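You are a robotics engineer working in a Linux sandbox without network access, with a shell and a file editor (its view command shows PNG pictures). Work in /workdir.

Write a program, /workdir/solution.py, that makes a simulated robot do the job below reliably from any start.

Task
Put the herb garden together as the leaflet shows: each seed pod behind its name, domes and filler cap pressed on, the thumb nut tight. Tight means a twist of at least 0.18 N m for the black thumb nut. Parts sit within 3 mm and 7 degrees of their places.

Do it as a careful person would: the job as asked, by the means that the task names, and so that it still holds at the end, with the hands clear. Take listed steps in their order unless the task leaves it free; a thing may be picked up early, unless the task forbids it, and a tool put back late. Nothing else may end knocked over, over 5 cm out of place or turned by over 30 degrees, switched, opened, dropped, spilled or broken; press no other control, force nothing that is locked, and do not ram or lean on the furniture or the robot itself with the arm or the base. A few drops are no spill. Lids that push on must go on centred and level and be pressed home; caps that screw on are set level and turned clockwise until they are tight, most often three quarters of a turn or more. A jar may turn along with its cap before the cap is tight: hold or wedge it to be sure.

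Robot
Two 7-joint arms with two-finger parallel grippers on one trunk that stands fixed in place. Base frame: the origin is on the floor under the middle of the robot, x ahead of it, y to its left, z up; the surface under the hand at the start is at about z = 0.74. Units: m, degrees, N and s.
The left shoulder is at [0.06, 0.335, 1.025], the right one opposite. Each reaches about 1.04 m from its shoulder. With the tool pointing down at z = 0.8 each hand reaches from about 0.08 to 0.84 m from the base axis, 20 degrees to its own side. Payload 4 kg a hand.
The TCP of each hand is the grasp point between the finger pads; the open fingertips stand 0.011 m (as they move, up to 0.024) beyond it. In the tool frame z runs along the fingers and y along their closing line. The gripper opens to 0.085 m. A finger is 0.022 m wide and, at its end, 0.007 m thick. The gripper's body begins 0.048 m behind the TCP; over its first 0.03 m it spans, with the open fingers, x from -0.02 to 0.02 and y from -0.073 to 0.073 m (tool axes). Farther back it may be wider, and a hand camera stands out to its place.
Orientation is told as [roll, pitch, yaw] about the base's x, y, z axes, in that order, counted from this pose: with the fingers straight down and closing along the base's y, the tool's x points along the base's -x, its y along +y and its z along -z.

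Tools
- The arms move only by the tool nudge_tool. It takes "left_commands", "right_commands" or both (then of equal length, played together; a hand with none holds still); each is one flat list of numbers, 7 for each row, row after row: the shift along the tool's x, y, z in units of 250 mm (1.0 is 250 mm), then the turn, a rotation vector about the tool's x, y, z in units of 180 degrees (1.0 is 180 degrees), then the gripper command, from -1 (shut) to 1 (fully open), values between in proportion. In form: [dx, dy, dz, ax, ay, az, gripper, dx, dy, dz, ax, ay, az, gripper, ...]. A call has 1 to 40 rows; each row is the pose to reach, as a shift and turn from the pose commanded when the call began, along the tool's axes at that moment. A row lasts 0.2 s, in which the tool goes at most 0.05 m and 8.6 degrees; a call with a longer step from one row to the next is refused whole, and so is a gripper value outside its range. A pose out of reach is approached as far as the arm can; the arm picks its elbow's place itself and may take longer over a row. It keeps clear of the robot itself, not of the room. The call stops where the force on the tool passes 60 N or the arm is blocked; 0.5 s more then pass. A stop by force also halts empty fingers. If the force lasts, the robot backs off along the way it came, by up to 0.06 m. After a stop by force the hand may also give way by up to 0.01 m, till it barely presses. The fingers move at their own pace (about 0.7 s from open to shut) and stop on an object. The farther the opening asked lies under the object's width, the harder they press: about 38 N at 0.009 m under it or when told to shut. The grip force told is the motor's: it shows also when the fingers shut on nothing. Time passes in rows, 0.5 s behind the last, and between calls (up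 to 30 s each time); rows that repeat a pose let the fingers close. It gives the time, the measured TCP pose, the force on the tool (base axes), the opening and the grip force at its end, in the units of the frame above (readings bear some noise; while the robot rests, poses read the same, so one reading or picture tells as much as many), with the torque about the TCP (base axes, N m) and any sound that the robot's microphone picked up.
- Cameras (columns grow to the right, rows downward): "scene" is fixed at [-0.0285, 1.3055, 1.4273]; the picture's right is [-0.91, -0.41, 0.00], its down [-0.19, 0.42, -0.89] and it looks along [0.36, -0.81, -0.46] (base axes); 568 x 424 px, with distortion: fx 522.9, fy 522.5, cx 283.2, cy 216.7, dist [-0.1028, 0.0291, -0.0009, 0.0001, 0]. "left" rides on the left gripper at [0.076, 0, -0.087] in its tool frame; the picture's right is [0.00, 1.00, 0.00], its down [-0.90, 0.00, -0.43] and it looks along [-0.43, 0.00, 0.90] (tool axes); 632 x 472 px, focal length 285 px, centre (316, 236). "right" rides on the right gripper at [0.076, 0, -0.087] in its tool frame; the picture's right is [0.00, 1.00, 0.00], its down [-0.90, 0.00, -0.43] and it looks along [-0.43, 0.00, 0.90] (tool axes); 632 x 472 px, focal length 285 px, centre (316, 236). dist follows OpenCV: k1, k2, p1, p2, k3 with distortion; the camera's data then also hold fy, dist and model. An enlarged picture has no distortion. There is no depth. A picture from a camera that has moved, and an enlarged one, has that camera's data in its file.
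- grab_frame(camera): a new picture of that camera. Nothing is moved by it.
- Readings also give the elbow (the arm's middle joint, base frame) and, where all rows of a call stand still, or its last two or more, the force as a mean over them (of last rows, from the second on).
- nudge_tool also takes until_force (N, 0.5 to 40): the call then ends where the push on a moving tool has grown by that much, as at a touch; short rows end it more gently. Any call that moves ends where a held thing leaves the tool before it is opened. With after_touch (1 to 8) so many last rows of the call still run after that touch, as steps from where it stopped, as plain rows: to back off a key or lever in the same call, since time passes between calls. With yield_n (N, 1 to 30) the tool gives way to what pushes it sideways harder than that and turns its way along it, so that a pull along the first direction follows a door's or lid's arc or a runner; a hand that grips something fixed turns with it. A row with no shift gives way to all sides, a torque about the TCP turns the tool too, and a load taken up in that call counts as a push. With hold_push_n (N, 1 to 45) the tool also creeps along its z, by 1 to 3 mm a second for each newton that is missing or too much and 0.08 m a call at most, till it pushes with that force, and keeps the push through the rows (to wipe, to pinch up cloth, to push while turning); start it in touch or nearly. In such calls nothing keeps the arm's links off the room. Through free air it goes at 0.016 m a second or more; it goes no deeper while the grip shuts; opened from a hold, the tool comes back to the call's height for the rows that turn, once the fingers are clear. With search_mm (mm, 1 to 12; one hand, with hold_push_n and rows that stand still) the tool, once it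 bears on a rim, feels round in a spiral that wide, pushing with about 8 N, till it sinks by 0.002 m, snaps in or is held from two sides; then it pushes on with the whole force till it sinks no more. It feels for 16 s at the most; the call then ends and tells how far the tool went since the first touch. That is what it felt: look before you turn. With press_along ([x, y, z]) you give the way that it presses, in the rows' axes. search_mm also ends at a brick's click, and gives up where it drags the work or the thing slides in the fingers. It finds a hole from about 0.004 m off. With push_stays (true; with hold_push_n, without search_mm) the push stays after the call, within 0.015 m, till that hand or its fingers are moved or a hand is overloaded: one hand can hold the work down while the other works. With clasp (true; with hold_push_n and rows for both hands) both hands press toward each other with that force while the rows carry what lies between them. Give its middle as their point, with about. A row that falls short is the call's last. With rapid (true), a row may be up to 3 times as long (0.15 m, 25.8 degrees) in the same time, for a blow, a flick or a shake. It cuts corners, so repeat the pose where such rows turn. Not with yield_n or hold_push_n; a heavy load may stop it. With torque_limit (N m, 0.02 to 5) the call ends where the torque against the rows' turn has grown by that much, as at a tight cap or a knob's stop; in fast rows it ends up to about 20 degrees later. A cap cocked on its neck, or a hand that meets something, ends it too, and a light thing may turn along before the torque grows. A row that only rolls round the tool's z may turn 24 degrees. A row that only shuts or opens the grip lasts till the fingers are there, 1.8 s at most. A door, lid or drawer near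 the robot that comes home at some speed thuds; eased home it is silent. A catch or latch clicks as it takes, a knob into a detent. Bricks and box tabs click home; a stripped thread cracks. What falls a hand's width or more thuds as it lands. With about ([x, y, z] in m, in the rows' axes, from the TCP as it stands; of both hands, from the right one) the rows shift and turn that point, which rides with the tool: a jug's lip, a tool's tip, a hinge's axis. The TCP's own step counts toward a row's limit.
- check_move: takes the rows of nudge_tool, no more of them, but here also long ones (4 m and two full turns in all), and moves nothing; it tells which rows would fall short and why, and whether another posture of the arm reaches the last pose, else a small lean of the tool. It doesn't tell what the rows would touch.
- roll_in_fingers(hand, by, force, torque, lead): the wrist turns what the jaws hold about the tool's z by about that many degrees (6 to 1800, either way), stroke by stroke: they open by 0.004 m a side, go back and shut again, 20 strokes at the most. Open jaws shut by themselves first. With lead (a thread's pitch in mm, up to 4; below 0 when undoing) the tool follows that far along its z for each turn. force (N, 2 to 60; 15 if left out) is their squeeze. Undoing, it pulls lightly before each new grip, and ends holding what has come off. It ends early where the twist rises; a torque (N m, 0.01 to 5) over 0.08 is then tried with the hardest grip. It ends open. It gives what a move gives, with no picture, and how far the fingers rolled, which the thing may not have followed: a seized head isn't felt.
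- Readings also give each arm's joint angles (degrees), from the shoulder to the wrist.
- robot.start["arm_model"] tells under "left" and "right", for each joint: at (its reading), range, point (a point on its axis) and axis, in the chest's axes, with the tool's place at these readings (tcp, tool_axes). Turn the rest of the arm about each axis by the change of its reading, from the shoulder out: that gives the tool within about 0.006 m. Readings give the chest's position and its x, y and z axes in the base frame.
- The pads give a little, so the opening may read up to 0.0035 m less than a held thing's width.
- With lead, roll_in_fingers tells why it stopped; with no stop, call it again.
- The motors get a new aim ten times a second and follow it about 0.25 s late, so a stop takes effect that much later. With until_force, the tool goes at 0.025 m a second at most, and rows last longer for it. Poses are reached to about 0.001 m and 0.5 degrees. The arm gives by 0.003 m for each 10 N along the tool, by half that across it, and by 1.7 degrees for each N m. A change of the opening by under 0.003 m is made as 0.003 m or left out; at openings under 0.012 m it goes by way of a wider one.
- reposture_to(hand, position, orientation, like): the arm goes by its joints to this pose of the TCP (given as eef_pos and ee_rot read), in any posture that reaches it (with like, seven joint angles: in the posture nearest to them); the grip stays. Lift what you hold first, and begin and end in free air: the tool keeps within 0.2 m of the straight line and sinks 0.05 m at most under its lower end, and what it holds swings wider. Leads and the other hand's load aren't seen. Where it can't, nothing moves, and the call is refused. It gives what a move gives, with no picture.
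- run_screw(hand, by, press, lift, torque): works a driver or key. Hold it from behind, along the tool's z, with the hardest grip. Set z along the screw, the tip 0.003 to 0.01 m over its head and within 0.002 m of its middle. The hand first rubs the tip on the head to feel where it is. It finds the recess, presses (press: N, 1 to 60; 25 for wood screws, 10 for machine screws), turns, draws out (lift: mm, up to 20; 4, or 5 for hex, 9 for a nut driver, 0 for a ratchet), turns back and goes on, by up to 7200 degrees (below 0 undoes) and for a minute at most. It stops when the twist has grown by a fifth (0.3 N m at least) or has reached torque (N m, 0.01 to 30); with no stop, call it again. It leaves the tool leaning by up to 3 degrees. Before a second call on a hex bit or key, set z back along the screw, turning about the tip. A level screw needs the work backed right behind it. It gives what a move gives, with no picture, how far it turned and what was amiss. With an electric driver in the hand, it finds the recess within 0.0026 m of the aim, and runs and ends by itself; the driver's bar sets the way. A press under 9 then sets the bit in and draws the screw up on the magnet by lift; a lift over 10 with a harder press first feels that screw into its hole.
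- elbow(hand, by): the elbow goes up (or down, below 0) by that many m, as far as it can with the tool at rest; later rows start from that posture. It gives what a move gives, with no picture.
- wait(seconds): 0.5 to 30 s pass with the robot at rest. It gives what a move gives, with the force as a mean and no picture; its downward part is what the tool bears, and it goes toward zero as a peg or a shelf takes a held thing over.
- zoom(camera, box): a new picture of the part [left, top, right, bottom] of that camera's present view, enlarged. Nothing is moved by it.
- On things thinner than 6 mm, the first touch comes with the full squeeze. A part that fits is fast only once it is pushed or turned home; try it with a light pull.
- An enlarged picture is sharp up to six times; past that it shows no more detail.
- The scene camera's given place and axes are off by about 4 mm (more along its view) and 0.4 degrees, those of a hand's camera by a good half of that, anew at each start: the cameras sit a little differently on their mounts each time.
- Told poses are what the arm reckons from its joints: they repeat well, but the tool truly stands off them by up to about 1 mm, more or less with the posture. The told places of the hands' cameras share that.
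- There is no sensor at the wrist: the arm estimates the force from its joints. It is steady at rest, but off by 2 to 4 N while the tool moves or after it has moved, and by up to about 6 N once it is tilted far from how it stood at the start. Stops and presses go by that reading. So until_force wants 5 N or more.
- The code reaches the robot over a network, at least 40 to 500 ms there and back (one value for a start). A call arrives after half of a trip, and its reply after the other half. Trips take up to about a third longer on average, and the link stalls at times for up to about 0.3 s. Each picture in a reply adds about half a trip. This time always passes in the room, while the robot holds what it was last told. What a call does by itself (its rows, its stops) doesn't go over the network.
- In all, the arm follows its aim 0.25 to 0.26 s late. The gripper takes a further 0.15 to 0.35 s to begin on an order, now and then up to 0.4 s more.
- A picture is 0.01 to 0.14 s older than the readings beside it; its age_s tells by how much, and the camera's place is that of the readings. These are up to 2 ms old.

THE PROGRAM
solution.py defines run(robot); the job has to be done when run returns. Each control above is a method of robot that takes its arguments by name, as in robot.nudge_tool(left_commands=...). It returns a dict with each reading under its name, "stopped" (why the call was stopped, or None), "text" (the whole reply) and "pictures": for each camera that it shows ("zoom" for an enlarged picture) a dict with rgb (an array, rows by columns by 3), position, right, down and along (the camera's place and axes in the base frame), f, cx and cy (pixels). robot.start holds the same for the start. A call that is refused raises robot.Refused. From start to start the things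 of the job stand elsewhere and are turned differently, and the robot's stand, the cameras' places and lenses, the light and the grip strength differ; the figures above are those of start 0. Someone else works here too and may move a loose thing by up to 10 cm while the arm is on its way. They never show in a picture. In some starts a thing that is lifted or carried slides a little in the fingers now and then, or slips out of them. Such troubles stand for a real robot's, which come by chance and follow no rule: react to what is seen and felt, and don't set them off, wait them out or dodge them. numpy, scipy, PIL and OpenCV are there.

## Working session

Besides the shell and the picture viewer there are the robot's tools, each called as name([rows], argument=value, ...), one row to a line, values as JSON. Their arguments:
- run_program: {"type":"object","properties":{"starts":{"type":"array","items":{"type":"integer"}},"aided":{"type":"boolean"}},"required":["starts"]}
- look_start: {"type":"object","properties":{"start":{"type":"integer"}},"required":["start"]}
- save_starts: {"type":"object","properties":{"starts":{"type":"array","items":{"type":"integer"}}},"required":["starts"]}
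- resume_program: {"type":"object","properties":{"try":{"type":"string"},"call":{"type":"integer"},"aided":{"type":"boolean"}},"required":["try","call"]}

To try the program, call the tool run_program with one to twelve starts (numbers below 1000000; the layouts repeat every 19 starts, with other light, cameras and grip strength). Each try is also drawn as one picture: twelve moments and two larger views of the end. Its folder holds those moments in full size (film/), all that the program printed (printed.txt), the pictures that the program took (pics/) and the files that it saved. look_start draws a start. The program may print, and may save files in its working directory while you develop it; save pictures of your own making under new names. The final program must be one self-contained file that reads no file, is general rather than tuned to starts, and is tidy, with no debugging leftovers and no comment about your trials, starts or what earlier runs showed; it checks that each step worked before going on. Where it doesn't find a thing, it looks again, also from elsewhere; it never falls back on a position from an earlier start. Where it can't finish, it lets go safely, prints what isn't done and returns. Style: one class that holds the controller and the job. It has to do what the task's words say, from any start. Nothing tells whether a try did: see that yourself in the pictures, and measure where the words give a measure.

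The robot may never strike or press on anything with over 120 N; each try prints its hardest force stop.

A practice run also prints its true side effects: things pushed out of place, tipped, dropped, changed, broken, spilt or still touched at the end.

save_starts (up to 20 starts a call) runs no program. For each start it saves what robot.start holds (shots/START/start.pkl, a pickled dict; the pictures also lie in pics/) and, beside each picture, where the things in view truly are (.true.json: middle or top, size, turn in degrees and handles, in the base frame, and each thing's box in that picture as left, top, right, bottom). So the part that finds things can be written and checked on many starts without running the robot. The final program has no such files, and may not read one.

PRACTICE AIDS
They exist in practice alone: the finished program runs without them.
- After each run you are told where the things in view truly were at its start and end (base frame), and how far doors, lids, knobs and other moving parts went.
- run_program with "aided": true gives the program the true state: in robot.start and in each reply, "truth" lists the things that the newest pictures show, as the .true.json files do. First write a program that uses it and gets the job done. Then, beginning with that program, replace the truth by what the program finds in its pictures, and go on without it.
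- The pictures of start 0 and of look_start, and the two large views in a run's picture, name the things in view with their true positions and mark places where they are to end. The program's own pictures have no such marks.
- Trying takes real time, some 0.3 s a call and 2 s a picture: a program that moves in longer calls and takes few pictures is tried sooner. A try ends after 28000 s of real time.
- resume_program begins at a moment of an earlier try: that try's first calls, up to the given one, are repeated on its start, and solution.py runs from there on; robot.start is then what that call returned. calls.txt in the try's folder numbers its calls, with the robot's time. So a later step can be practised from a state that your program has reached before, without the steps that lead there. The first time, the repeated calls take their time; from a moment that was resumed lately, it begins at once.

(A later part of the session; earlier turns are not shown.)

```bash
cd /workdir && cat src/d_move.py
```

```text
    # ---------------------------------------------------------------- the arms

    def call(self, control, **arguments):
        try:
            reply = getattr(self.robot, control)(**arguments)
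        except self.robot.Refused as refusal:
            raise self.Setback(f'{control} was refused: {refusal}') from refusal
        self.state = {**self.state, **reply}
        self.snaps += 'heard: snap' in reply['text']
        return reply

    def tool_pose(self, *coordinates, **angles):
        """A pose of the tool; with no roll and pitch its fingers point straight down."""
        return self.frame(*coordinates, **angles) @ DOWN

    def tool(self, hand):
        return self.tool_pose(*1000 * np.array(self.state[hand + '_eef_pos']), *self.state[hand + '_ee_rot'])

    def gap(self, hand):
        return 1000 * self.state[hand + '_finger_gap']

    @staticmethod
    def fingertip(gap):
        """How far the fingertips stand beyond the TCP at this opening."""
        return np.sqrt(57.15 ** 2 - (gap / 2 - 4.9) ** 2) - 32.3

    def hand_boxes(self, gap):
        """Boxes (low and high corner, tool frame) round fingers and palm, then camera and wrist."""
        half, tip = gap / 2, self.fingertip(gap)
        finger = np.array([
            [(-11, half, tip - 38), (11, half + 7.5, tip)],
            [(-11, half, tip - 45), (11, half + 14, tip - 7)],
            [(-19.5, half, tip - 62), (19.5, half + 20, tip - 40)],
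            [(-14, half, tip - 62), (14, half + 32, tip - 45)],
            [(-19.5, half / 2 + 4, -92), (19.5, 58 + gap / 6, tip - 62)]])
        rest = [[(-20, -42, -100), (20, 42, -48)], [(65, -14, -115), (97, 14, -78)],
                [(-55, -20, -120), (70, 20, -80)], [(-44, -44, -330), (44, 44, -98)],
                [(35, -46, -162), (80, 46, -138)]]
        return np.vstack([finger, np.sort(finger * (1, -1, 1), axis=1), rest])

    @staticmethod
    def wrist(hand, pose):
        return pose[:3, 3] - WRIST_TO_TCP * pose[:3, 2] - SHOULDERS[hand]

    def swing(self, hand, pose):
        """The hand's turn about the vertical, from 0 to 360 between the stops of its last joint."""
        return (self.heading(-pose[:3, 0]) - self.heading(self.wrist(hand, pose))) % 360

    def strain(self, hand, pose):
        """How awkward a pose is for an arm: 0 when easy, infinite when out of reach."""
        wrist = self.wrist(hand, pose)
        span = np.linalg.norm(wrist)
        if not NEAREST < span < FARTHEST:
            return np.inf
        rise = np.arcsin(wrist[2] / span) - np.arccos(
            (span ** 2 + FOREARM ** 2 - UPPER_ARM ** 2) / (2 * span * FOREARM))
        outward = wrist[:2] / np.linalg.norm(wrist[:2])
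        forearm = np.r_[np.cos(rise) * outward, np.sin(rise)] @ pose[:3, :3]
        bend = np.degrees(np.arccos(forearm[2]))
        from_stop = min(180 - abs(self.heading(forearm)), 180 - abs(self.swing(hand, pose) - 180))
        if not 15 < bend < 108 or from_stop < 15 or (pose[:2, :2] @ forearm[:2]) @ outward < 0:
            return np.inf
        return max(0, span - 690) / 20 + max(0, 50 - from_stop) / 15 + max(0, 30 - bend) / 10

    def within_reach(self, hand, pose):
        """The pose, drawn toward the shoulder or pushed away from it as far as the arm needs."""
        wrist = self.wrist(hand, pose)
        flat = np.linalg.norm(wrist[:2])
        near, far = np.sqrt(np.maximum(np.array([NEAREST, FARTHEST]) ** 2 - wrist[2] ** 2, 0))
        return self.shifted(pose, *wrist[:2] * (np.clip(flat, near, far) / flat - 1))

    def line(self, hand, start, goal, step=40.):
        """Poses from start to goal, a row apart, turning the way that the last joint allows."""
        ends = np.array([np.r_[pose[:3, 3], Rotation.from_matrix((pose @ DOWN)[:3, :3]).as_euler('xyz', degrees=True)]
                         for pose in (start, goal)])
        turn = (ends[1, 5] - ends[0, 5] + 180) % 360 - 180
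        if abs(turn) > 5 or np.linalg.norm(ends[1, :2] - ends[0, :2]) > 100:
            joint = self.state[hand + '_joint angles'][6] * np.sign(-SHOULDERS[hand][1]) + 180
            swing = joint + (self.swing(hand, start) - joint + 180) % 360 - 180
            turn = (self.swing(hand, goal) + self.heading(self.wrist(hand, goal))
                    - swing - self.heading(self.wrist(hand, start)))
        way = np.r_[ends[1, :5] - ends[0, :5], turn]
        count = int(max(np.linalg.norm(way[:3]) / step, np.linalg.norm(way[3:]) / 7.5)) + 1
        return [self.tool_pose(*ends[0] + way * (row + 1) / count) for row in range(count)]

    def nudge(self, hand, rows, **options):
        """Runs rows of (shift, rotation vector, opening); tells why the call stopped, if it did."""
        numbers = [float(number) for shift, turn, opening in rows
                   for number in (*np.divide(shift, 250), *np.divide(turn, 180), 2 * opening / WIDEST - 1)]
        stop = self.call('nudge_tool', **{hand + '_commands': numbers}, **options)['stopped']
        self.opening[hand] = rows[-1][2]
        hold = self.held[hand]
        if hold and (self.gap(hand) < hold.gap - 1.8 or 'held thing left' in (stop or '')):
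            self.held[hand] = None
            self.forget(hold.part)
            raise self.Setback(f'the {hold.part.kind} slipped out of the fingers')
        return stop

    def follow(self, hand, poses, opening=None, **options):
        """Takes the tool through these poses, in as few calls as their rows allow."""
        opening = self.opening[hand] if opening is None else opening
        origin, poses = self.tool(hand), list(poses)
        while poses:
            rows, last, back = [], np.zeros(6), np.linalg.inv(origin)
            while poses and len(rows) < 38 and np.linalg.norm(last[3:]) < 150:
                origin = poses.pop(0)
                step = back @ origin
                row = np.r_[step[:3, 3], Rotation.from_matrix(step[:3, :3]).as_rotvec(degrees=True)]
                count = int(max(np.linalg.norm(row[:3] - last[:3]) / 49, np.linalg.norm(row[3:] - last[3:]) / 8.5)) + 1
                rows += [(between[:3], between[3:], opening) for between in np.linspace(last, row, count + 1)[1:]]
                last = row
            stop = self.nudge(hand, rows, **options)
            if stop and not options:
                raise self.Setback(f'the {hand} hand was stopped: {stop}')
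            if stop:
                return stop
        return None

    def move(self, hand, goal, step=30., opening=None, **options):
        path = [self.within_reach(hand, pose) for pose in self.line(hand, self.tool(hand), goal, step)]
        return self.follow(hand, path, opening, **options)

    def rise(self, hand, height):
        self.move(hand, self.shifted(self.tool(hand), z=height))

    def grip(self, hand, opening):
        self.nudge(hand, [((0, 0, 0), (0, 0, 0), max(opening, 0))])

    def lower(self, hand, goal, force=6):
        """Goes over the goal and down to it, till a touch; tells how far above it the tool ends."""
        above = self.shifted(goal, z=self.tool(hand)[2, 3] - goal[2, 3])
        path = self.line(hand, self.tool(hand), above, 4) + self.line(hand, above, goal, 5)
        self.follow(hand, path, until_force=force)
        return self.tool(hand)[2, 3] - goal[2, 3]

    def push(self, hand, force, rows=8, **options):
        """Presses straight down with this force."""
        down = [float(value) for value in -self.tool(hand)[2, :3]]
        self.nudge(hand, [((0, 0, 0), (0, 0, 0), self.opening[hand])] * rows,
                   hold_push_n=force, press_along=down, **options)

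    # ---------------------------------------------------------------- keeping clear

    def obstacles(self, *left_out):
        """Points on the surfaces of all known things but these and what the hands hold."""
        left_out = [*left_out, *(hold.part for hold in self.held.values() if hold)]
        return np.vstack([np.zeros((1, 3))] + [
            self.apply(part.pose, body.skin) for part in self.parts for body in self.shapes[part.kind]
            if body.on is None and not any(part is other for other in left_out)])

    @staticmethod
    def bottom(pose, boxes):
        return pose[2, 3] + np.minimum(*(boxes * pose[2, :3]).transpose(1, 0, 2)).sum(axis=1).min()

    def room(self, cloud, pose, boxes, below=30.):
        """The least distance from boxes at a pose to the points, but for those well below them."""
        near = cloud[(cloud[:, 2] > self.bottom(pose, boxes) - below)
                     & (abs(cloud[:, :2] - pose[:2, 3]).max(axis=1) < 260)]
        local = np.float32((near - pose[:3, 3]) @ pose[:3, :3])[:, None]
        outside = np.maximum(np.maximum(np.float32(boxes[:, 0]) - local, local - np.float32(boxes[:, 1])), 0)
        return np.sqrt((outside ** 2).sum(axis=2).min(initial=900))

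    def is_free(self, hand, pose, cloud, gap):
        """Whether hand and load pass here, well clear of what is known and over all small things."""
        bodies = [(pose, self.hand_boxes(gap))]
        hold = self.held[hand]
        if hold:
            bodies.append((pose @ hold.pose, np.array([[body.corners.min(axis=0), body.corners.max(axis=0)]
                                                       for body in self.shapes[hold.part.kind]])))
        return all(self.bottom(*body) > TABLE + 85 and self.room(cloud, *body) > 16 for body in bodies)

    def above(self, hand, pose, gap):
        """The lowest free pose over this one."""
        cloud = self.obstacles()
        for height in range(0, 400, 8):
            raised = self.within_reach(hand, self.shifted(pose, z=height))
            if self.is_free(hand, raised, cloud, gap):
                return raised
        raise self.Setback('there is no room over the work')

    def travel(self, hand, goal, opening=None):
        """Goes up as far as needed, across and down to the goal, with the other hand out of the way."""
        other = HANDS[hand == 'left']
        if self.working == other:
            self.park(other)
        self.working = hand
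        start, cloud = self.tool(hand), self.obstacles()
        gap = max(self.gap(hand), opening or 0)
        for height in np.arange(min(start[2, 3], goal[2, 3]), TABLE + 480, 15):
            first, second = (self.shifted(pose, z=max(0, height - pose[2, 3])) for pose in (start, goal))
            across = [self.within_reach(hand, pose) for pose in (first, *self.line(hand, first, second))]
            if all(self.is_free(hand, pose, cloud, gap) for pose in across):
                break
        else:
            raise self.Setback('there is no free way')
        if first[2, 3] > start[2, 3]:
            up = [self.within_reach(hand, pose) for pose in self.line(hand, start, first, 30)]
            if opening is not None and opening > self.opening[hand]:
                self.follow(hand, up)
                across = across[1:]
            else:
                across = up + across
        else:
            across = across[1:]
        if second[2, 3] > goal[2, 3]:
            across += [self.within_reach(hand, pose) for pose in (second, *self.line(hand, second, goal, 25))]
        self.follow(hand, across, opening)
        error = np.linalg.inv(across[-1]) @ self.tool(hand)
        if np.linalg.norm(error[:3, 3]) > 12 or np.trace(error[:3, :3]) < 2.99:
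            raise self.Setback(f'the {hand} arm fell short of its goal')

    def park(self, hand):
        side = np.sign(SHOULDERS[hand][1])
        spot = np.array([400, 520 * side, TABLE + 330])
        swing = np.clip(self.swing(hand, self.tool(hand)), 90, 270)
        self.travel(hand, self.tool_pose(*spot, yaw=self.heading(spot - SHOULDERS[hand]) + swing))
        self.working = None
```

```bash
cd /workdir && cat src/e_job.py
```

```text
    # ---------------------------------------------------------------- planning

    def grasp(self, part, turn, lean):
        """The tool's pose that holds a part, with the jaws at this turn and leaning about their line."""
        grip = GRIPS[part.kind]
        angle = np.radians(lean)
        bite = (grip.pinch[2] - grip.tip - 11 * abs(np.sin(angle))) / np.cos(angle)
        return (part.pose @ self.tool_pose(*grip.pinch, 0, lean, turn)
                @ self.frame(z=bite - self.fingertip(grip.width)))

    def awkwardness(self, hand, pose, climb):
        return self.strain(hand, pose) + self.strain(hand, self.shifted(pose, z=climb))

    def crowding(self, cloud, pose, gaps, least=3.5):
        room = min(self.room(cloud, pose, self.hand_boxes(gap), .5) for gap in gaps)
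        return np.inf if room < least else 30 / room - 1

    def plan_put(self, hand, part, hold, place, swing):
        """The cost and turn of the best way to set a held part into a place."""
        if place.kind == 'nut' and place.base and hold[2, 2] > -.995:
            return np.inf, None
        width, cloud = GRIPS[part.kind].width, self.obstacles(part)
        options = []
        for turn in place.turns:
            pose = self.seat(place, turn) @ np.linalg.inv(hold)
            aim = 300 if place.kind == 'nut' and place.base else swing
            options.append((self.awkwardness(hand, pose, place.entry + 15)
                            + abs(self.swing(hand, pose) - aim) / 90, turn, pose))
        best = np.inf, None
        for cost, turn, pose in sorted(options, key=lambda option: option[0]):
            if cost < best[0]:
                cost += self.crowding(cloud, pose, (width, width + RELEASE), 1 if self.held[hand] else 3.5)
                best = min(best, (cost, turn), key=lambda option: option[0])
        return best

    def plan_pick(self, part, place, hands=HANDS):
        """The best hand, turn, lean and opening to take a part with for a place, or None."""
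        grip, cloud = GRIPS[part.kind], self.obstacles(part)
        options = []
        for hand, turn, lean in product(hands, grip.turns, LEANS):
            pose = self.grasp(part, turn, lean)
            cost = (self.awkwardness(hand, pose, 50) + abs(lean) / 5 + (hand != self.working)
                    + abs(self.swing(hand, pose) - self.swing(hand, self.tool(hand))) / 120
                    + 8 * (part.kind == 'hood' and turn != grip.turns[0]))
            options.append(Record(hand=hand, turn=turn, lean=lean, pose=pose, cost=cost, place=place))
        best, hopeless = Record(cost=np.inf), set()
        for option in sorted(options, key=lambda option: option.cost):
            if option.cost >= best.cost:
                break
            family = option.hand, option.lean, part.kind in ROUND or option.turn
            if family in hopeless:
                continue
            crowding, option.opening = min(
                (self.crowding(cloud, option.pose, (grip.width, grip.width + spare)) + extra, grip.width + spare)
                for spare, extra in ((16, 0), (9, 2)))
            option.cost += crowding
            if option.cost < best.cost:
                cost, _ = self.plan_put(option.hand, part, np.linalg.inv(option.pose) @ part.pose, place,
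                                        self.swing(option.hand, option.pose))
                if cost == np.inf:
                    hopeless.add(family)
                option.cost += cost
                best = min(best, option, key=lambda option: option.cost)
        return best if best.cost < np.inf else None

    def seat(self, place, turn):
        base = place.base.pose if place.base else np.eye(4)
        if place.kind == 'nut' and place.base:
            return self.frame(*self.apply(base, place.pose[:3, 3]), yaw=turn)
        return base @ place.pose @ self.frame(yaw=turn)

    def resting_place(self, part):
        """A free spot on the mat that both hands reach, to put a part down or change the grip on it."""
        cloud = self.obstacles(part)[:, :2]
        yaw = 0 if part.kind in ROUND else self.heading(part.pose[:3, 0])
        foot = self.apply(self.frame(yaw=yaw), np.vstack([body.skin for body in self.shapes[part.kind]]))[::5, :2]
        spots = np.array([spot for spot in product(range(280, 700, 20), range(-500, 501, 20))
                          if cv2.pointPolygonTest(self.mat, spot, True) > 50], float)
        free = KDTree(cloud).query(spots[:, None] + foot, distance_upper_bound=70)[0].min(axis=1)
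        far = np.max([np.linalg.norm(spots - shoulder[:2], axis=1) for shoulder in SHOULDERS.values()], axis=0)
        worth = np.minimum(free, 70) + 50 * np.minimum(free - 15, 0) - np.maximum(far - 660, 0) / 2
        spot = spots[np.argmax(worth - abs(spots[:, 0] - 480) / 20)]
        return Record(kind=part.kind, base=None, pose=self.frame(*spot, TABLE, yaw=yaw), entry=20,
                      turns=ANY_TURN if part.kind in ROUND else (0,))

    # ---------------------------------------------------------------- handling

    def approach(self, part, place):
        """Brings a hand's open fingers just over a part; returns the plan for it, or None if it has moved."""
        plan = self.plan_pick(part, place) or self.plan_pick(part, self.resting_place(part))
        if plan is None:
            raise self.Setback(f'no hand can get at the {part.kind}')
        hand = plan.hand
        lookout = self.shifted(plan.pose, z=45) @ self.frame(-50 * (part.kind == 'post'))
        self.travel(hand, self.above(hand, lookout, plan.opening), plan.opening)
        for allowed in (6, 3):
            before = part.pose
            view = self.look(hand, *((self.apply(before, (0, 0, SHOULDER)), 70) if part.kind == 'post' else ()))
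            if not self.locate(part, view):
                self.relocate(part, view)
                return None
            if np.linalg.norm(part.pose[:3, 3] - before[:3, 3]) > allowed:
                return None
            if allowed == 6:
                plan.pose = self.grasp(part, plan.turn, plan.lean)
                top = max(self.apply(part.pose, body.corners)[:, 2].max() for body in self.shapes[part.kind])
                low = self.bottom(plan.pose, self.hand_boxes(plan.opening))
                self.descend(hand, self.shifted(plan.pose, z=top + 8 - low))
        return plan

    def pick(self, part, place):
        """Takes a part for a place. Returns the hand and the place it can bring the part to."""
        plan = next(filter(None, (self.approach(part, place) for _ in range(5))), None)
        if plan is None:
            raise self.Setback(f'the {part.kind} could not be measured')
        hand, grip = plan.hand, GRIPS[part.kind]
        if self.lower(hand, plan.pose) > 2.5 and self.lower(hand, plan.pose) > 2.5:
            raise self.Setback(f'the fingers met something on their way round the {part.kind}')
        self.grip(hand, grip.width - grip.squeeze)
        if not -4 < self.gap(hand) - grip.width < 2.5 or self.state[hand + '_grip_force'] < 5:
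            self.grip(hand, plan.opening)
            raise self.Setback(f'the fingers did not get hold of the {part.kind}')
        hold = np.linalg.inv(self.tool(hand)) @ part.pose
        hold[1, 3] -= self.apply(hold, grip.pinch)[1]
        self.held[hand] = Record(part=part, pose=hold, gap=self.gap(hand))
        return hand, plan.place

    def descend(self, hand, goal):
        """Goes across at the present height, then down to the goal."""
        start = self.tool(hand)
        corner = self.within_reach(hand, self.shifted(goal, z=max(0, start[2, 3] - goal[2, 3])))
        path = self.line(hand, start, corner, 25)
        if np.linalg.norm(corner[:2, 3] - start[:2, 3]) > 10:
            path.append(corner)
        self.follow(hand, path + [self.within_reach(hand, pose) for pose in self.line(hand, corner, goal, 18)])

    def aim(self, hand, place):
        """Measures the held part and its place from close by; returns the tool's pose that seats it."""
        hold = self.held[hand]
        for _ in range(3):
            cost, turn = self.plan_put(hand, hold.part, hold.pose, place, self.swing(hand, self.tool(hand)))
            if turn is None:
                raise self.Setback(f'the {place.kind} cannot be brought to its place as it is held')
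            planned = self.seat(place, turn) @ np.linalg.inv(hold.pose)
            aside, height = {'deck': (45, 150), 'hood': (45, 10), 'nut': (70, 10)}.get(place.kind, (50, 10))
            lookout = self.shifted(planned, z=place.entry + height) @ self.frame(-aside)
            self.travel(hand, self.above(hand, lookout, self.gap(hand)))
            view = self.look(hand)
            self.locate_held(hand, view)
            if place.kind in ('hood', 'nut') and place.base:
                view = self.look(hand, self.apply(self.part('post').pose, (0, 0, SHOULDER + HUB_TOP)), 70)
            if place.base:
                self.locate_base(hand, place, view)
            goal = self.seat(place, turn) @ np.linalg.inv(hold.pose)
            if np.linalg.norm(goal[:3, 3] - planned[:3, 3]) < 10:
                break
        return goal

    def insert(self, hand, place):
        """Brings the held part into its place, feeling for the way if it catches on a rim."""
        for _ in range(3):
            goal = self.aim(hand, place)
            self.travel(hand, self.shifted(goal, z=place.entry + 16))
            self.move(hand, self.shifted(goal, z=place.entry + 7))
            leeway = min(place.entry / 2, 4) + 2
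            goal = self.shifted(goal, z=-2)
            if self.lower(hand, goal) < leeway:
                return
            self.push(hand, 10, 2, search_mm=4)
            if self.lower(hand, self.shifted(self.tool(hand), z=goal[2, 3] - self.tool(hand)[2, 3])) < leeway:
                return
        raise self.Setback(f'the {place.kind} did not go into its place')

    def release(self, hand, place, part):
        hold, self.held[hand] = self.held[hand], None
        self.grip(hand, GRIPS[part.kind].width + RELEASE)
        if place.base:
            part.place = place
            self.seated.append(part)
            self.settle()
        else:
            part.pose = self.frame(*(self.tool(hand) @ hold.pose)[:2, 3], TABLE)

    def press_home(self, hand, part):
        """Presses on top of a part with the fingertips."""
        top = max(body.corners[:, 2].max() for body in self.shapes[part.kind])
        yaw = self.heading(-self.tool(hand)[:3, 0])
        touch = self.tool_pose(*self.apply(part.pose, (0, 0, top + self.fingertip(PRESS_GAP))), yaw=yaw)
        self.move(hand, self.shifted(self.tool(hand), z=touch[2, 3] + 14 - self.tool(hand)[2, 3]))
        self.grip(hand, PRESS_GAP)
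        self.lower(hand, self.shifted(touch, z=-4))
        self.push(hand, 45, 12)
        self.nudge(hand, [((0, 0, -20), (0, 0, 0), PRESS_GAP)])

    def draw_near(self, hand):
        """Slides the trough, by the handle of the deck in it, to where the hands reach all its places."""
        trough = self.part('trough')
        needs = [('right', (*hole, 170)) for hole in PLANT_HOLES]
        needs += [('left', (*FILLER_HOLE, 170)), ('left', (*DIPSTICK_HOLE, 190)), ('left', (0, SOCKET_Y, 260))]
        cloud = self.obstacles(trough)
        boxes = np.array([[body.corners.min(axis=0), body.corners.max(axis=0)] for body in self.shapes['trough']])

        def shortfall(shift):
            pose = self.shifted(trough.pose, *shift)
            spans = [np.linalg.norm(self.wrist(arm, self.tool_pose(*self.apply(pose, spot)))) for arm, spot in needs]
            return max(0, max(spans) - (FARTHEST - 12))

        def room(shift):
            return self.room(cloud, self.shifted(trough.pose, *shift), boxes)

        shifts = np.array(list(product(range(0, -260, -10), range(-150, 151, 10))), float)
        costs = [10 * shortfall(shift) + np.linalg.norm(shift) for shift in shifts]
        least, best = min(room((0, 0)) - 1, 12), (np.inf, None)
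        for cost, shift in sorted(zip(costs, shifts), key=lambda option: option[0]):
            if cost < best[0] and room(shift) > least:
                cost += 4 * max(0, least + 13 - room(shift))
                if cost < best[0] and all(room(shift * share) > least for share in np.linspace(0, 1, 8)):
                    best = cost, shift
        if best[1].any():
            self.move(hand, self.shifted(self.tool(hand), *best[1]), 10)
            trough.pose = self.shifted(trough.pose, *best[1])

    def turn(self, hand, angle, opening, sink=0., step=24., **options):
        count = int(np.ceil(abs(angle) / step))
        rows = [((0, 0, sink * share), (0, 0, angle * share), opening) for share in np.arange(1, count + 1) / count]
        return self.nudge(hand, rows, **options)

    def is_tight(self, hand):
        """Twists the nut on with the hardest grip, a little at a time, and feels whether it resists."""
        hard = GRIPS['nut'].width - 12
        self.grip(hand, hard)
        twists = []
        while len(twists) < 2 or twists[-1] > .25 and len(twists) < 6:
            self.turn(hand, 5, hard, step=2.5)
            twists.append(self.state[hand + '_wrist_torque'][2])
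            if sum(twist > TIGHT for twist in twists) == 2:
                return True
        return False

    def tighten(self, hand, nut):
        """Runs the nut down the stud with a grip so light that it slips when the nut seats."""
        width = GRIPS['nut'].width
        light, wide = width - 4, width + 12
        self.turn(hand, self.swing(hand, self.tool(hand)) - 45, light, step=20, hold_push_n=5)
        self.held[hand] = None
        for stroke in range(14):
            self.grip(hand, wide)
            self.turn(hand, self.swing(hand, self.tool(hand)) - 330, wide)
            self.grip(hand, light)
            if abs(self.gap(hand) - width) > 2:
                self.forget(nut)
                raise self.Setback('the nut came off the stud')
            self.turn(hand, 270, light, .75)
            if stroke > 4 and self.is_tight(hand):
                return
        raise self.Setback('the nut did not get tight')

    def install(self, place):
        """Fetches a part and fits it into its place."""
        for _ in range(3):
            loose = [part for part in self.parts if part.kind == place.kind and not part.place]
            if not loose:
                raise self.Setback(f'no {place.kind} was found')
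            part = min(loose, key=lambda part: part.pose[0, 3])
            hand, goal = self.pick(part, place)
            self.insert(hand, goal)
            if goal is place:
                break
            self.release(hand, goal, part)
        else:
            raise self.Setback(f'no hand can bring the {place.kind} to its place')
        snaps = self.snaps
        if place.kind == 'deck':
            self.draw_near(hand)
        elif place.kind in ('dome', 'cap'):
            self.push(hand, 22)
        elif place.kind == 'nut':
            self.tighten(hand, part)
        self.release(hand, place, part)
        if place.kind in ('dome', 'cap') and self.snaps == snaps:
            self.press_home(hand, part)
        self.inspect(hand, part)

    def inspect(self, hand, part):
        self.move(hand, self.above(hand, self.shifted(self.tool(hand), z=45), self.gap(hand)))
        self.look(hand)

    # ---------------------------------------------------------------- the job

    def read_labels(self, views):
        """The herb that each plant hole is labelled with."""
        deck, votes = self.part('deck'), np.zeros((len(PLANT_HOLES), len(HERBS)))
        for (row, (x, _)), view in product(enumerate(PLANT_HOLES), views):
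            spots = [(x + dx, LABEL_Y + dy, DECK_TOP) for dx, dy in product(range(-22, 23, 4), (-5, 0, 5))]
            classes = self.classes_at(view, self.project(view, self.apply(deck.pose, spots)))
            votes[row] += [np.count_nonzero(classes & colour) for colour in HERBS.values()]
        return [list(HERBS)[column] for column in linear_sum_assignment(-votes)[1]]

    def places(self, herbs):
        """The leaflet's steps, in its order."""
        def place(kind, base, x, y, z, entry, turns=ANY_TURN):
            return Record(kind=kind, base=self.part(base), pose=self.frame(x, y, z), entry=entry, turns=turns)

        yield place('deck', 'trough', 0, 0, DECK_FOOT, 8, (0,))
        for hole in PLANT_HOLES:
            yield place('basket', 'deck', *hole, DECK_TOP - 40, 40)
        for herb, hole in zip(herbs, PLANT_HOLES):
            yield place(herb, 'deck', *hole, DECK_TOP - 24, 40)
        for hole in PLANT_HOLES:
            yield place('dome', 'deck', *hole, DECK_TOP + 9, 7)
        yield place('cap', 'deck', *FILLER_HOLE, DECK_TOP - 8, 8)
        yield place('dipstick', 'deck', *DIPSTICK_HOLE, DECK_TOP - 50.5, 50)
        yield place('post', 'trough', 0, SOCKET_Y, POST_FOOT, RIM - POST_FOOT, (0, 90, 180, 270))
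        yield place('hood', 'post', 0, -HUB_Y, SHOULDER, STUD_TOP - SHOULDER, (0,))
        yield place('nut', 'hood', 0, HUB_Y, HUB_TOP + 6, 5)

    def recover(self):
        """Gets the hand up and clear after a setback and takes stock of the loose things anew."""
        hand = self.working
        if hand:
            if self.held[hand]:
                part = self.held[hand].part
                place = self.resting_place(part)
                self.insert(hand, place)
                self.release(hand, place, part)
            self.grip(hand, min(self.gap(hand) + RELEASE, WIDEST))
            self.move(hand, self.above(hand, self.shifted(self.tool(hand), z=30), self.gap(hand)))
        self.parts = [part for part in self.parts if part.place or part.kind in (*LARGE, 'post')]
        self.complete(self.overview('right', SURVEY_SPOTS) + self.overview('left', SURVEY_SPOTS), KIT)

    def run(self):
        views = self.survey()
        for place in self.places(self.read_labels(views)):
            for attempt in range(2):
                try:
                    if not any(part.place is place for part in self.seated):
                        self.install(place)
                    break
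                except self.Setback as setback:
                    print(f'{place.kind}: {setback}')
                    self.recover()
        if self.working:
            self.park(self.working)


def run(robot):
    HerbGarden(robot).run()
```

```bash
cd /workdir && cat src/b_see.py
```

```text
    # ---------------------------------------------------------------- seeing

    @staticmethod
    def project(view, points):
        local = (points - view.pose[:3, 3]) @ view.pose[:3, :3]
        return view.centre + view.focal * local[..., :2] / np.maximum(local[..., 2:], 5)

    @staticmethod
    def classes_at(view, pixels):
        rows, columns = view.classes.shape
        u = np.clip(np.rint(pixels[..., 0]), 0, columns - 1).astype(int)
        v = np.clip(np.rint(pixels[..., 1]), 0, rows - 1).astype(int)
        return view.classes[v, u]

    def make_view(self, hand, picture):
        """Sorts a picture's pixels by colour, with the green mat as the reference."""
        rgb = cv2.GaussianBlur(picture['rgb'].astype(np.float32), (0, 0), .7) + 4
        sample = np.log(rgb[::4, ::4].reshape(-1, 3))
        red, blue = (sample[:, 1:2] - sample[:, ::2]).T
        mat = sample[(blue > .17) & (red > 0) & (red + blue > .3) & (sample[:, 1] > 3.9)]
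        if len(mat) > 3000 or hand not in self.mat_colour:
            self.mat_colour[hand] = np.median(mat, axis=0)
        ratio = np.log(rgb) - self.mat_colour[hand]
        light = ratio.mean(axis=2)
        a, b = ratio[..., 0] - ratio[..., 1] - .16, ratio[..., 2] - ratio[..., 1] - .17
        chroma, hue = np.hypot(a, b), np.degrees(np.arctan2(b, a))

        def tinted(middle, spread, least, most=9.):
            return (abs((hue - middle + 180) % 360 - 180) < spread) & (chroma > least) & (chroma < most)

        lit = light > -1
        rules = {
            MAT: tinted(-133, 28, .13, .42) & (light > -1.3),
            PALE: (chroma < .13) & (light > -.3) | (chroma < .18) & (light > 0) & (a > -.04),
            BLACK: (light < -1.3) | (light < -.03) & (chroma < .14) | (light < -.8) & (a > -.08),
            BROWN: tinted(-35, 40, .13) & (light < -.1),
            WOOD: tinted(-55, 18, .25, .68) & lit,
            CLEAR: (b - a > .08) & (chroma < .4) & (light > .1),
            BLUE: tinted(133, 25, .3), PURPLE: tinted(56, 22, .25) & lit,
            RED: tinted(-5, 20, .4) & lit, ORANGE: tinted(-54, 16, .62) & lit,
            YELLOW: tinted(-83, 12, .45) & lit, GREEN: tinted(-128, 20, .42) & lit}
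        classes = np.full(light.shape, SEEN, np.uint16)
        for colour, mask in rules.items():
            classes[mask] |= colour
        classes[[0, 1, -2, -1]] = classes[:, [0, 1, -2, -1]] = 0
        grey = rgb.mean(axis=2)
        told = np.eye(4)
        told[:3] = np.column_stack([picture['right'], picture['down'], picture['along'],
                                    1000 * np.asarray(picture['position'])])
        view = Record(hand=hand, told=told, pose=told @ self.mount[hand], tool=self.tool(hand),
                      focal=picture['f'], centre=np.array([picture['cx'], picture['cy']]) - .5,
                      classes=classes,
                      shades=np.dstack([grey, 1.5 * (rgb[..., 0] - rgb[..., 1]),
                                        1.5 * (rgb[..., 2] - rgb[..., 1])]))
        for box in self.hand_boxes(self.gap(hand))[:11]:
            corners = np.array(list(product(*box.T)))
            self.blank(view, self.apply(view.tool, corners), SEEN, 0)
        return view

    def blank(self, view, corners, colours, new_class):
        """Gives the pixels of these colours inside a body's outline another class."""
        distance = (corners - view.pose[:3, 3]) @ view.pose[:3, 2]
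        if distance.max() > 5:
            mask = np.zeros(view.classes.shape, np.uint8)
            hull = cv2.convexHull(np.rint(self.project(view, corners)).astype(np.int32))
            cv2.fillConvexPoly(mask, hull, 1)
            cv2.polylines(mask, [hull], True, 1, int(3 * view.focal / max(distance.mean(), 60)) + 2)
            view.classes[(mask > 0) & (view.classes & colours > 0)] = new_class

    def without(self, view, parts, by_colour=False):
        """A copy of a view in which these parts count neither for nor against anything."""
        view = Record(**{**vars(view), 'classes': view.classes.copy()})
        for part in parts:
            for body in self.shapes[part.kind]:
                colours = body.colours if by_colour and body.colours else SEEN
                self.blank(view, self.apply(part.pose, body.corners), colours, COVERED)
        return view

    def outline(self, shape, pose, view, spacing=2.5):
        """Points on a shape's outline in a view, their outward normals and the colours inside."""
        eye = view.pose[:3, 3]
        loops = []
        for body in shape:
            corners = self.apply(pose, body.corners)
            order = cv2.convexHull(self.project(view, corners).astype(np.float32), returnPoints=False)
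            loop = corners[order[:, 0]]
            normals = np.cross(np.roll(loop, -1, axis=0) - loop, loop - eye)
            normals /= np.linalg.norm(normals, axis=1, keepdims=True) + 1e-9
            loops.append((loop, normals))
        rows = []
        for index, (body, (loop, normals)) in enumerate(zip(shape, loops)):
            length = np.linalg.norm(np.roll(loop, -1, axis=0) - loop, axis=1).sum()
            points, edge = self.resample(loop, np.clip(spacing, length / 160, length / 32))
            keep = np.ones(len(points), bool)
            for other, (_, walls) in enumerate(loops):
                in_front = other > body.on if body.on is not None else other != index
                if in_front and shape[other].on is None:
                    keep &= ((points - eye) @ walls.T).max(axis=1) > (.4 if other < index else -.2)
            rows.append((points[keep], normals[edge][keep], np.full(keep.sum(), body.colours),
                         np.full(keep.sum(), index)))
        return [np.concatenate(column) for column in zip(*rows)]

    def edges(self, shape, pose, view, reach):
        """Looks across a shape's outline for edges: how far off they are and how strong."""
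        points, normals, colours, _ = self.outline(shape, pose, view)
        total = len(points)
        seen = self.classes_at(view, self.project(view, points)) & SEEN > 0
        points, normals, colours = points[seen], normals[seen], colours[seen, None]
        if len(points) < 8:
            return None
        pixel = np.median((points - view.pose[:3, 3]) @ view.pose[:3, 2]) / view.focal
        step = max(.5 * pixel, reach / 40)
        side = max(2, round(max(1.5 * pixel, 1.) / step))
        count = int(reach / step) + 2 * side + 1
        offsets = step * np.arange(-count, count + 1)
        pixels = self.project(view, points[:, None] + offsets[:, None] * normals[:, None])
        shades = cv2.remap(view.shades, pixels.astype(np.float32), None, cv2.INTER_LINEAR,
                           borderMode=cv2.BORDER_REPLICATE)
        slope = np.linalg.norm(np.roll(shades, -1, axis=1) - np.roll(shades, 1, axis=1), axis=2)
        before, after = np.roll(slope, 1, axis=1), np.roll(slope, -1, axis=1)
        peak = (slope > before) & (slope >= after)
        peak[:, :side + 1] = peak[:, -side - 1:] = False
        offsets = offsets + step * (after - before) / np.maximum(4 * slope - 2 * before - 2 * after, 1e-6) * peak
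        classes = self.classes_at(view, pixels)
        inside, outside = np.roll(classes, side, axis=1), np.roll(classes, -side, axis=1)
        fitting = (colours == 0) | (inside & colours > 0) & (outside & colours == 0)
        contrast = slope * max(1., pixel / step) / 2
        strength = peak * (classes & SEEN > 0) * (.25 + .75 * fitting) * contrast ** 2 / (contrast ** 2 + 40)
        return Record(points=points, normals=normals, offsets=offsets, strength=strength,
                      pixel=pixel, total=total)

    def fit(self, shape, pose, views, slack, reach=6., about=None):
        """Moves a shape until its outline lies on the edges in the views.

        `slack` tells how far it may shift along and turn round the axes of the frame `about`.
        The result's `match` is the share of the visible outline that has found an edge.
        """
        about = self.frame(*pose[:3, 3]) if about is None else about
        slack = np.maximum(slack, 1e-4) * np.r_[1, 1, 1, np.radians([1, 1, 1])]
        axes, change = about[:3, :3], np.zeros(6)
        result = Record(pose=pose)
        for widths in ((reach / 2, reach / 2, reach / 3), (reach / 4, reach / 6, 0), (0, 0, 0)):
            found = [self.edges(shape, result.pose, view, max(3 * widths[0], 3)) for view in views]
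            if not any(found):
                return Record(pose=pose, match=0., shown=0., count=0)
            pivot, step = about[:3, 3] + axes @ change[:3], np.zeros(6)
            for width in np.repeat(widths, 2):
                stiffness, pull = np.diag(slack ** -2), -change / slack ** 2
                for seen in filter(None, found):
                    sigma = max(width, .45, .7 * seen.pixel)
                    rates = np.hstack([seen.normals @ axes, np.cross(seen.points - pivot, seen.normals) @ axes])
                    near = seen.strength * np.exp(-.5 * ((seen.offsets - (rates @ step)[:, None]) / sigma) ** 2)
                    support = near.sum(axis=1)
                    seen.weight = support / (support + .12)
                    seen.target = (near * seen.offsets).sum(axis=1) / (support + 1e-9)
                    trust = seen.weight / max(seen.pixel, .6) ** 2
                    stiffness += rates.T @ (trust[:, None] * rates)
                    pull += rates.T @ (trust * seen.target)
                step = np.linalg.solve(stiffness, pull)
            change += step
            move = self.frame(*change[:3], *np.degrees(change[3:]))
            weights = np.concatenate([seen.weight for seen in found if seen])
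            result = Record(pose=about @ move @ np.linalg.inv(about) @ pose, match=np.mean(weights > .5), count=np.sum(weights > .5),
                            shown=max(len(seen.points) / seen.total for seen in found if seen))
        return result

    def fit_around(self, shape, pose, view, slack, spread, step=2):
        """The best of the fits begun on a grid round a pose, for shapes with many close edges."""
        results = [self.fit(shape, self.shifted(pose, x, y), [view], slack, 1.25 * step)
                   for x, y in product(np.arange(-spread, spread + 1, step), repeat=2)]
        return max(results, key=lambda result: result.match - np.linalg.norm(result.pose - pose) / (25 * spread))

    def likeness(self, shape, pose, view):
        """How well the colours inside and outside a shape's outline agree with it (1 at best)."""
        points, normals, colours, owner = self.outline(shape, pose, view)
        pixel = np.linalg.norm(points - view.pose[:3, 3], axis=1, keepdims=True) / view.focal
        inside = self.classes_at(view, self.project(view, points - np.clip(2.5 * pixel, 2.5, 5) * normals))
        outside = self.classes_at(view, self.project(view, points + np.clip(2 * pixel, 3.5, 5) * normals))
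        agree = np.where(inside & colours, 1., np.where(inside & MAT, -1., -.3)) - (outside & colours > 0)
        counts = (inside & SEEN > 0) & (colours > 0)
        sums, totals = (np.bincount(owner, values * counts, len(shape)) for values in (agree, 1))
        weights = np.sqrt(totals) * [1 if body.on is None else .5 for body in shape]
        return (weights * sums / (totals + 1)).sum() / (weights.sum() + .5)

    def find_mat(self, views):
        """The outline of the mat that covers the table."""
        cell = 10
        xs, ys = (np.arange(low, high, cell) for low, high in WORKSPACE)
        grid = np.stack([*np.meshgrid(xs, ys), np.full((len(ys), len(xs)), TABLE)], axis=-1)
        seen = np.array([self.classes_at(view, self.project(view, grid)) for view in views])
        green = np.uint8(np.count_nonzero(seen & MAT, axis=0) > np.count_nonzero(seen, axis=0) / 2)
        count, labels = cv2.connectedComponents(cv2.morphologyEx(green, cv2.MORPH_OPEN, np.ones((3, 3))))
        if count < 2:
            raise self.Setback('the mat was not found')
        largest = labels == 1 + np.bincount(labels.ravel())[1:].argmax()
        return cv2.convexHull(np.float32(grid[largest][:, :2]))[:, 0]

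    def proposals(self, shape, stances, views, area, cell):
        """Likely poses of a shape within a polygon: its top view is slid over the views' evidence."""
        border = max(abs(body.corners[:, :2]).max() for body in shape) + 20
        corner = area.min(axis=0) - border
        xs, ys = (np.arange(low, high, cell) for low, high in zip(corner, area.max(axis=0) + border))
        grid = np.stack([*np.meshgrid(xs, ys, indexing='ij'), np.zeros((len(xs), len(ys)))], axis=-1)
        allowed = np.zeros(grid.shape[:2], np.uint8)
        cv2.fillConvexPoly(allowed, np.int32((area - corner)[:, ::-1] / cell), 1)
        above = Record(pose=self.frame(0, 0, 5000, 180), focal=5000., centre=np.zeros(2))
        classes, evidence = {}, {}

        def plan(level, colours):
            if level not in classes:
                classes[level] = np.array([self.classes_at(view, self.project(view, grid + (0, 0, level)))
                                           for view in views])
            if (level, colours) not in evidence:
                seen = classes[level]
                votes = np.where(seen & colours, 1., np.where(seen & MAT, -1., -.4 * (seen & SEEN > 0)))
                evidence[level, colours] = np.float32(votes.sum(axis=0) / ((seen > 0).sum(axis=0) + .3))
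            return evidence[level, colours]

        scores = []
        for stance in stances:
            points, normals, colours, _ = self.outline(shape, stance, above, cell)
            levels = TABLE + np.rint((points[:, 2] - TABLE) / (2 * cell)) * 2 * cell
            half = int(abs(points[:, :2]).max() / cell) + 3
            score = np.zeros(grid.shape[:2], np.float32)
            for level, colour in set(zip(levels[colours > 0], colours[colours > 0])):
                chosen = (levels == level) & (colours == colour)
                kernel = np.zeros((2 * half + 1,) * 2, np.float32)
                for offset, vote in ((-.75 * cell, .6), (1.5 * cell, -.4)):
                    cells = np.rint((points + offset * normals)[chosen, :2] / cell).astype(int) + half
                    np.add.at(kernel, tuple(cells.T), vote / (colours > 0).sum())
                score += cv2.filter2D(plan(level, colour), -1, kernel, borderType=cv2.BORDER_CONSTANT)
            scores.append(score * allowed)
        scores, poses = np.array(scores), []
        while len(poses) < 5 and scores.max() > .15:
            best, i, j = np.unravel_index(scores.argmax(), scores.shape)
            poses.append(self.shifted(stances[best], xs[i], ys[j]))
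            alike = [np.trace(stance[:3, :3].T @ stances[best][:3, :3]) > 2.5 for stance in stances]
            scores[alike, max(i - 5, 0):i + 6, max(j - 5, 0):j + 6] = 0
        return poses
```

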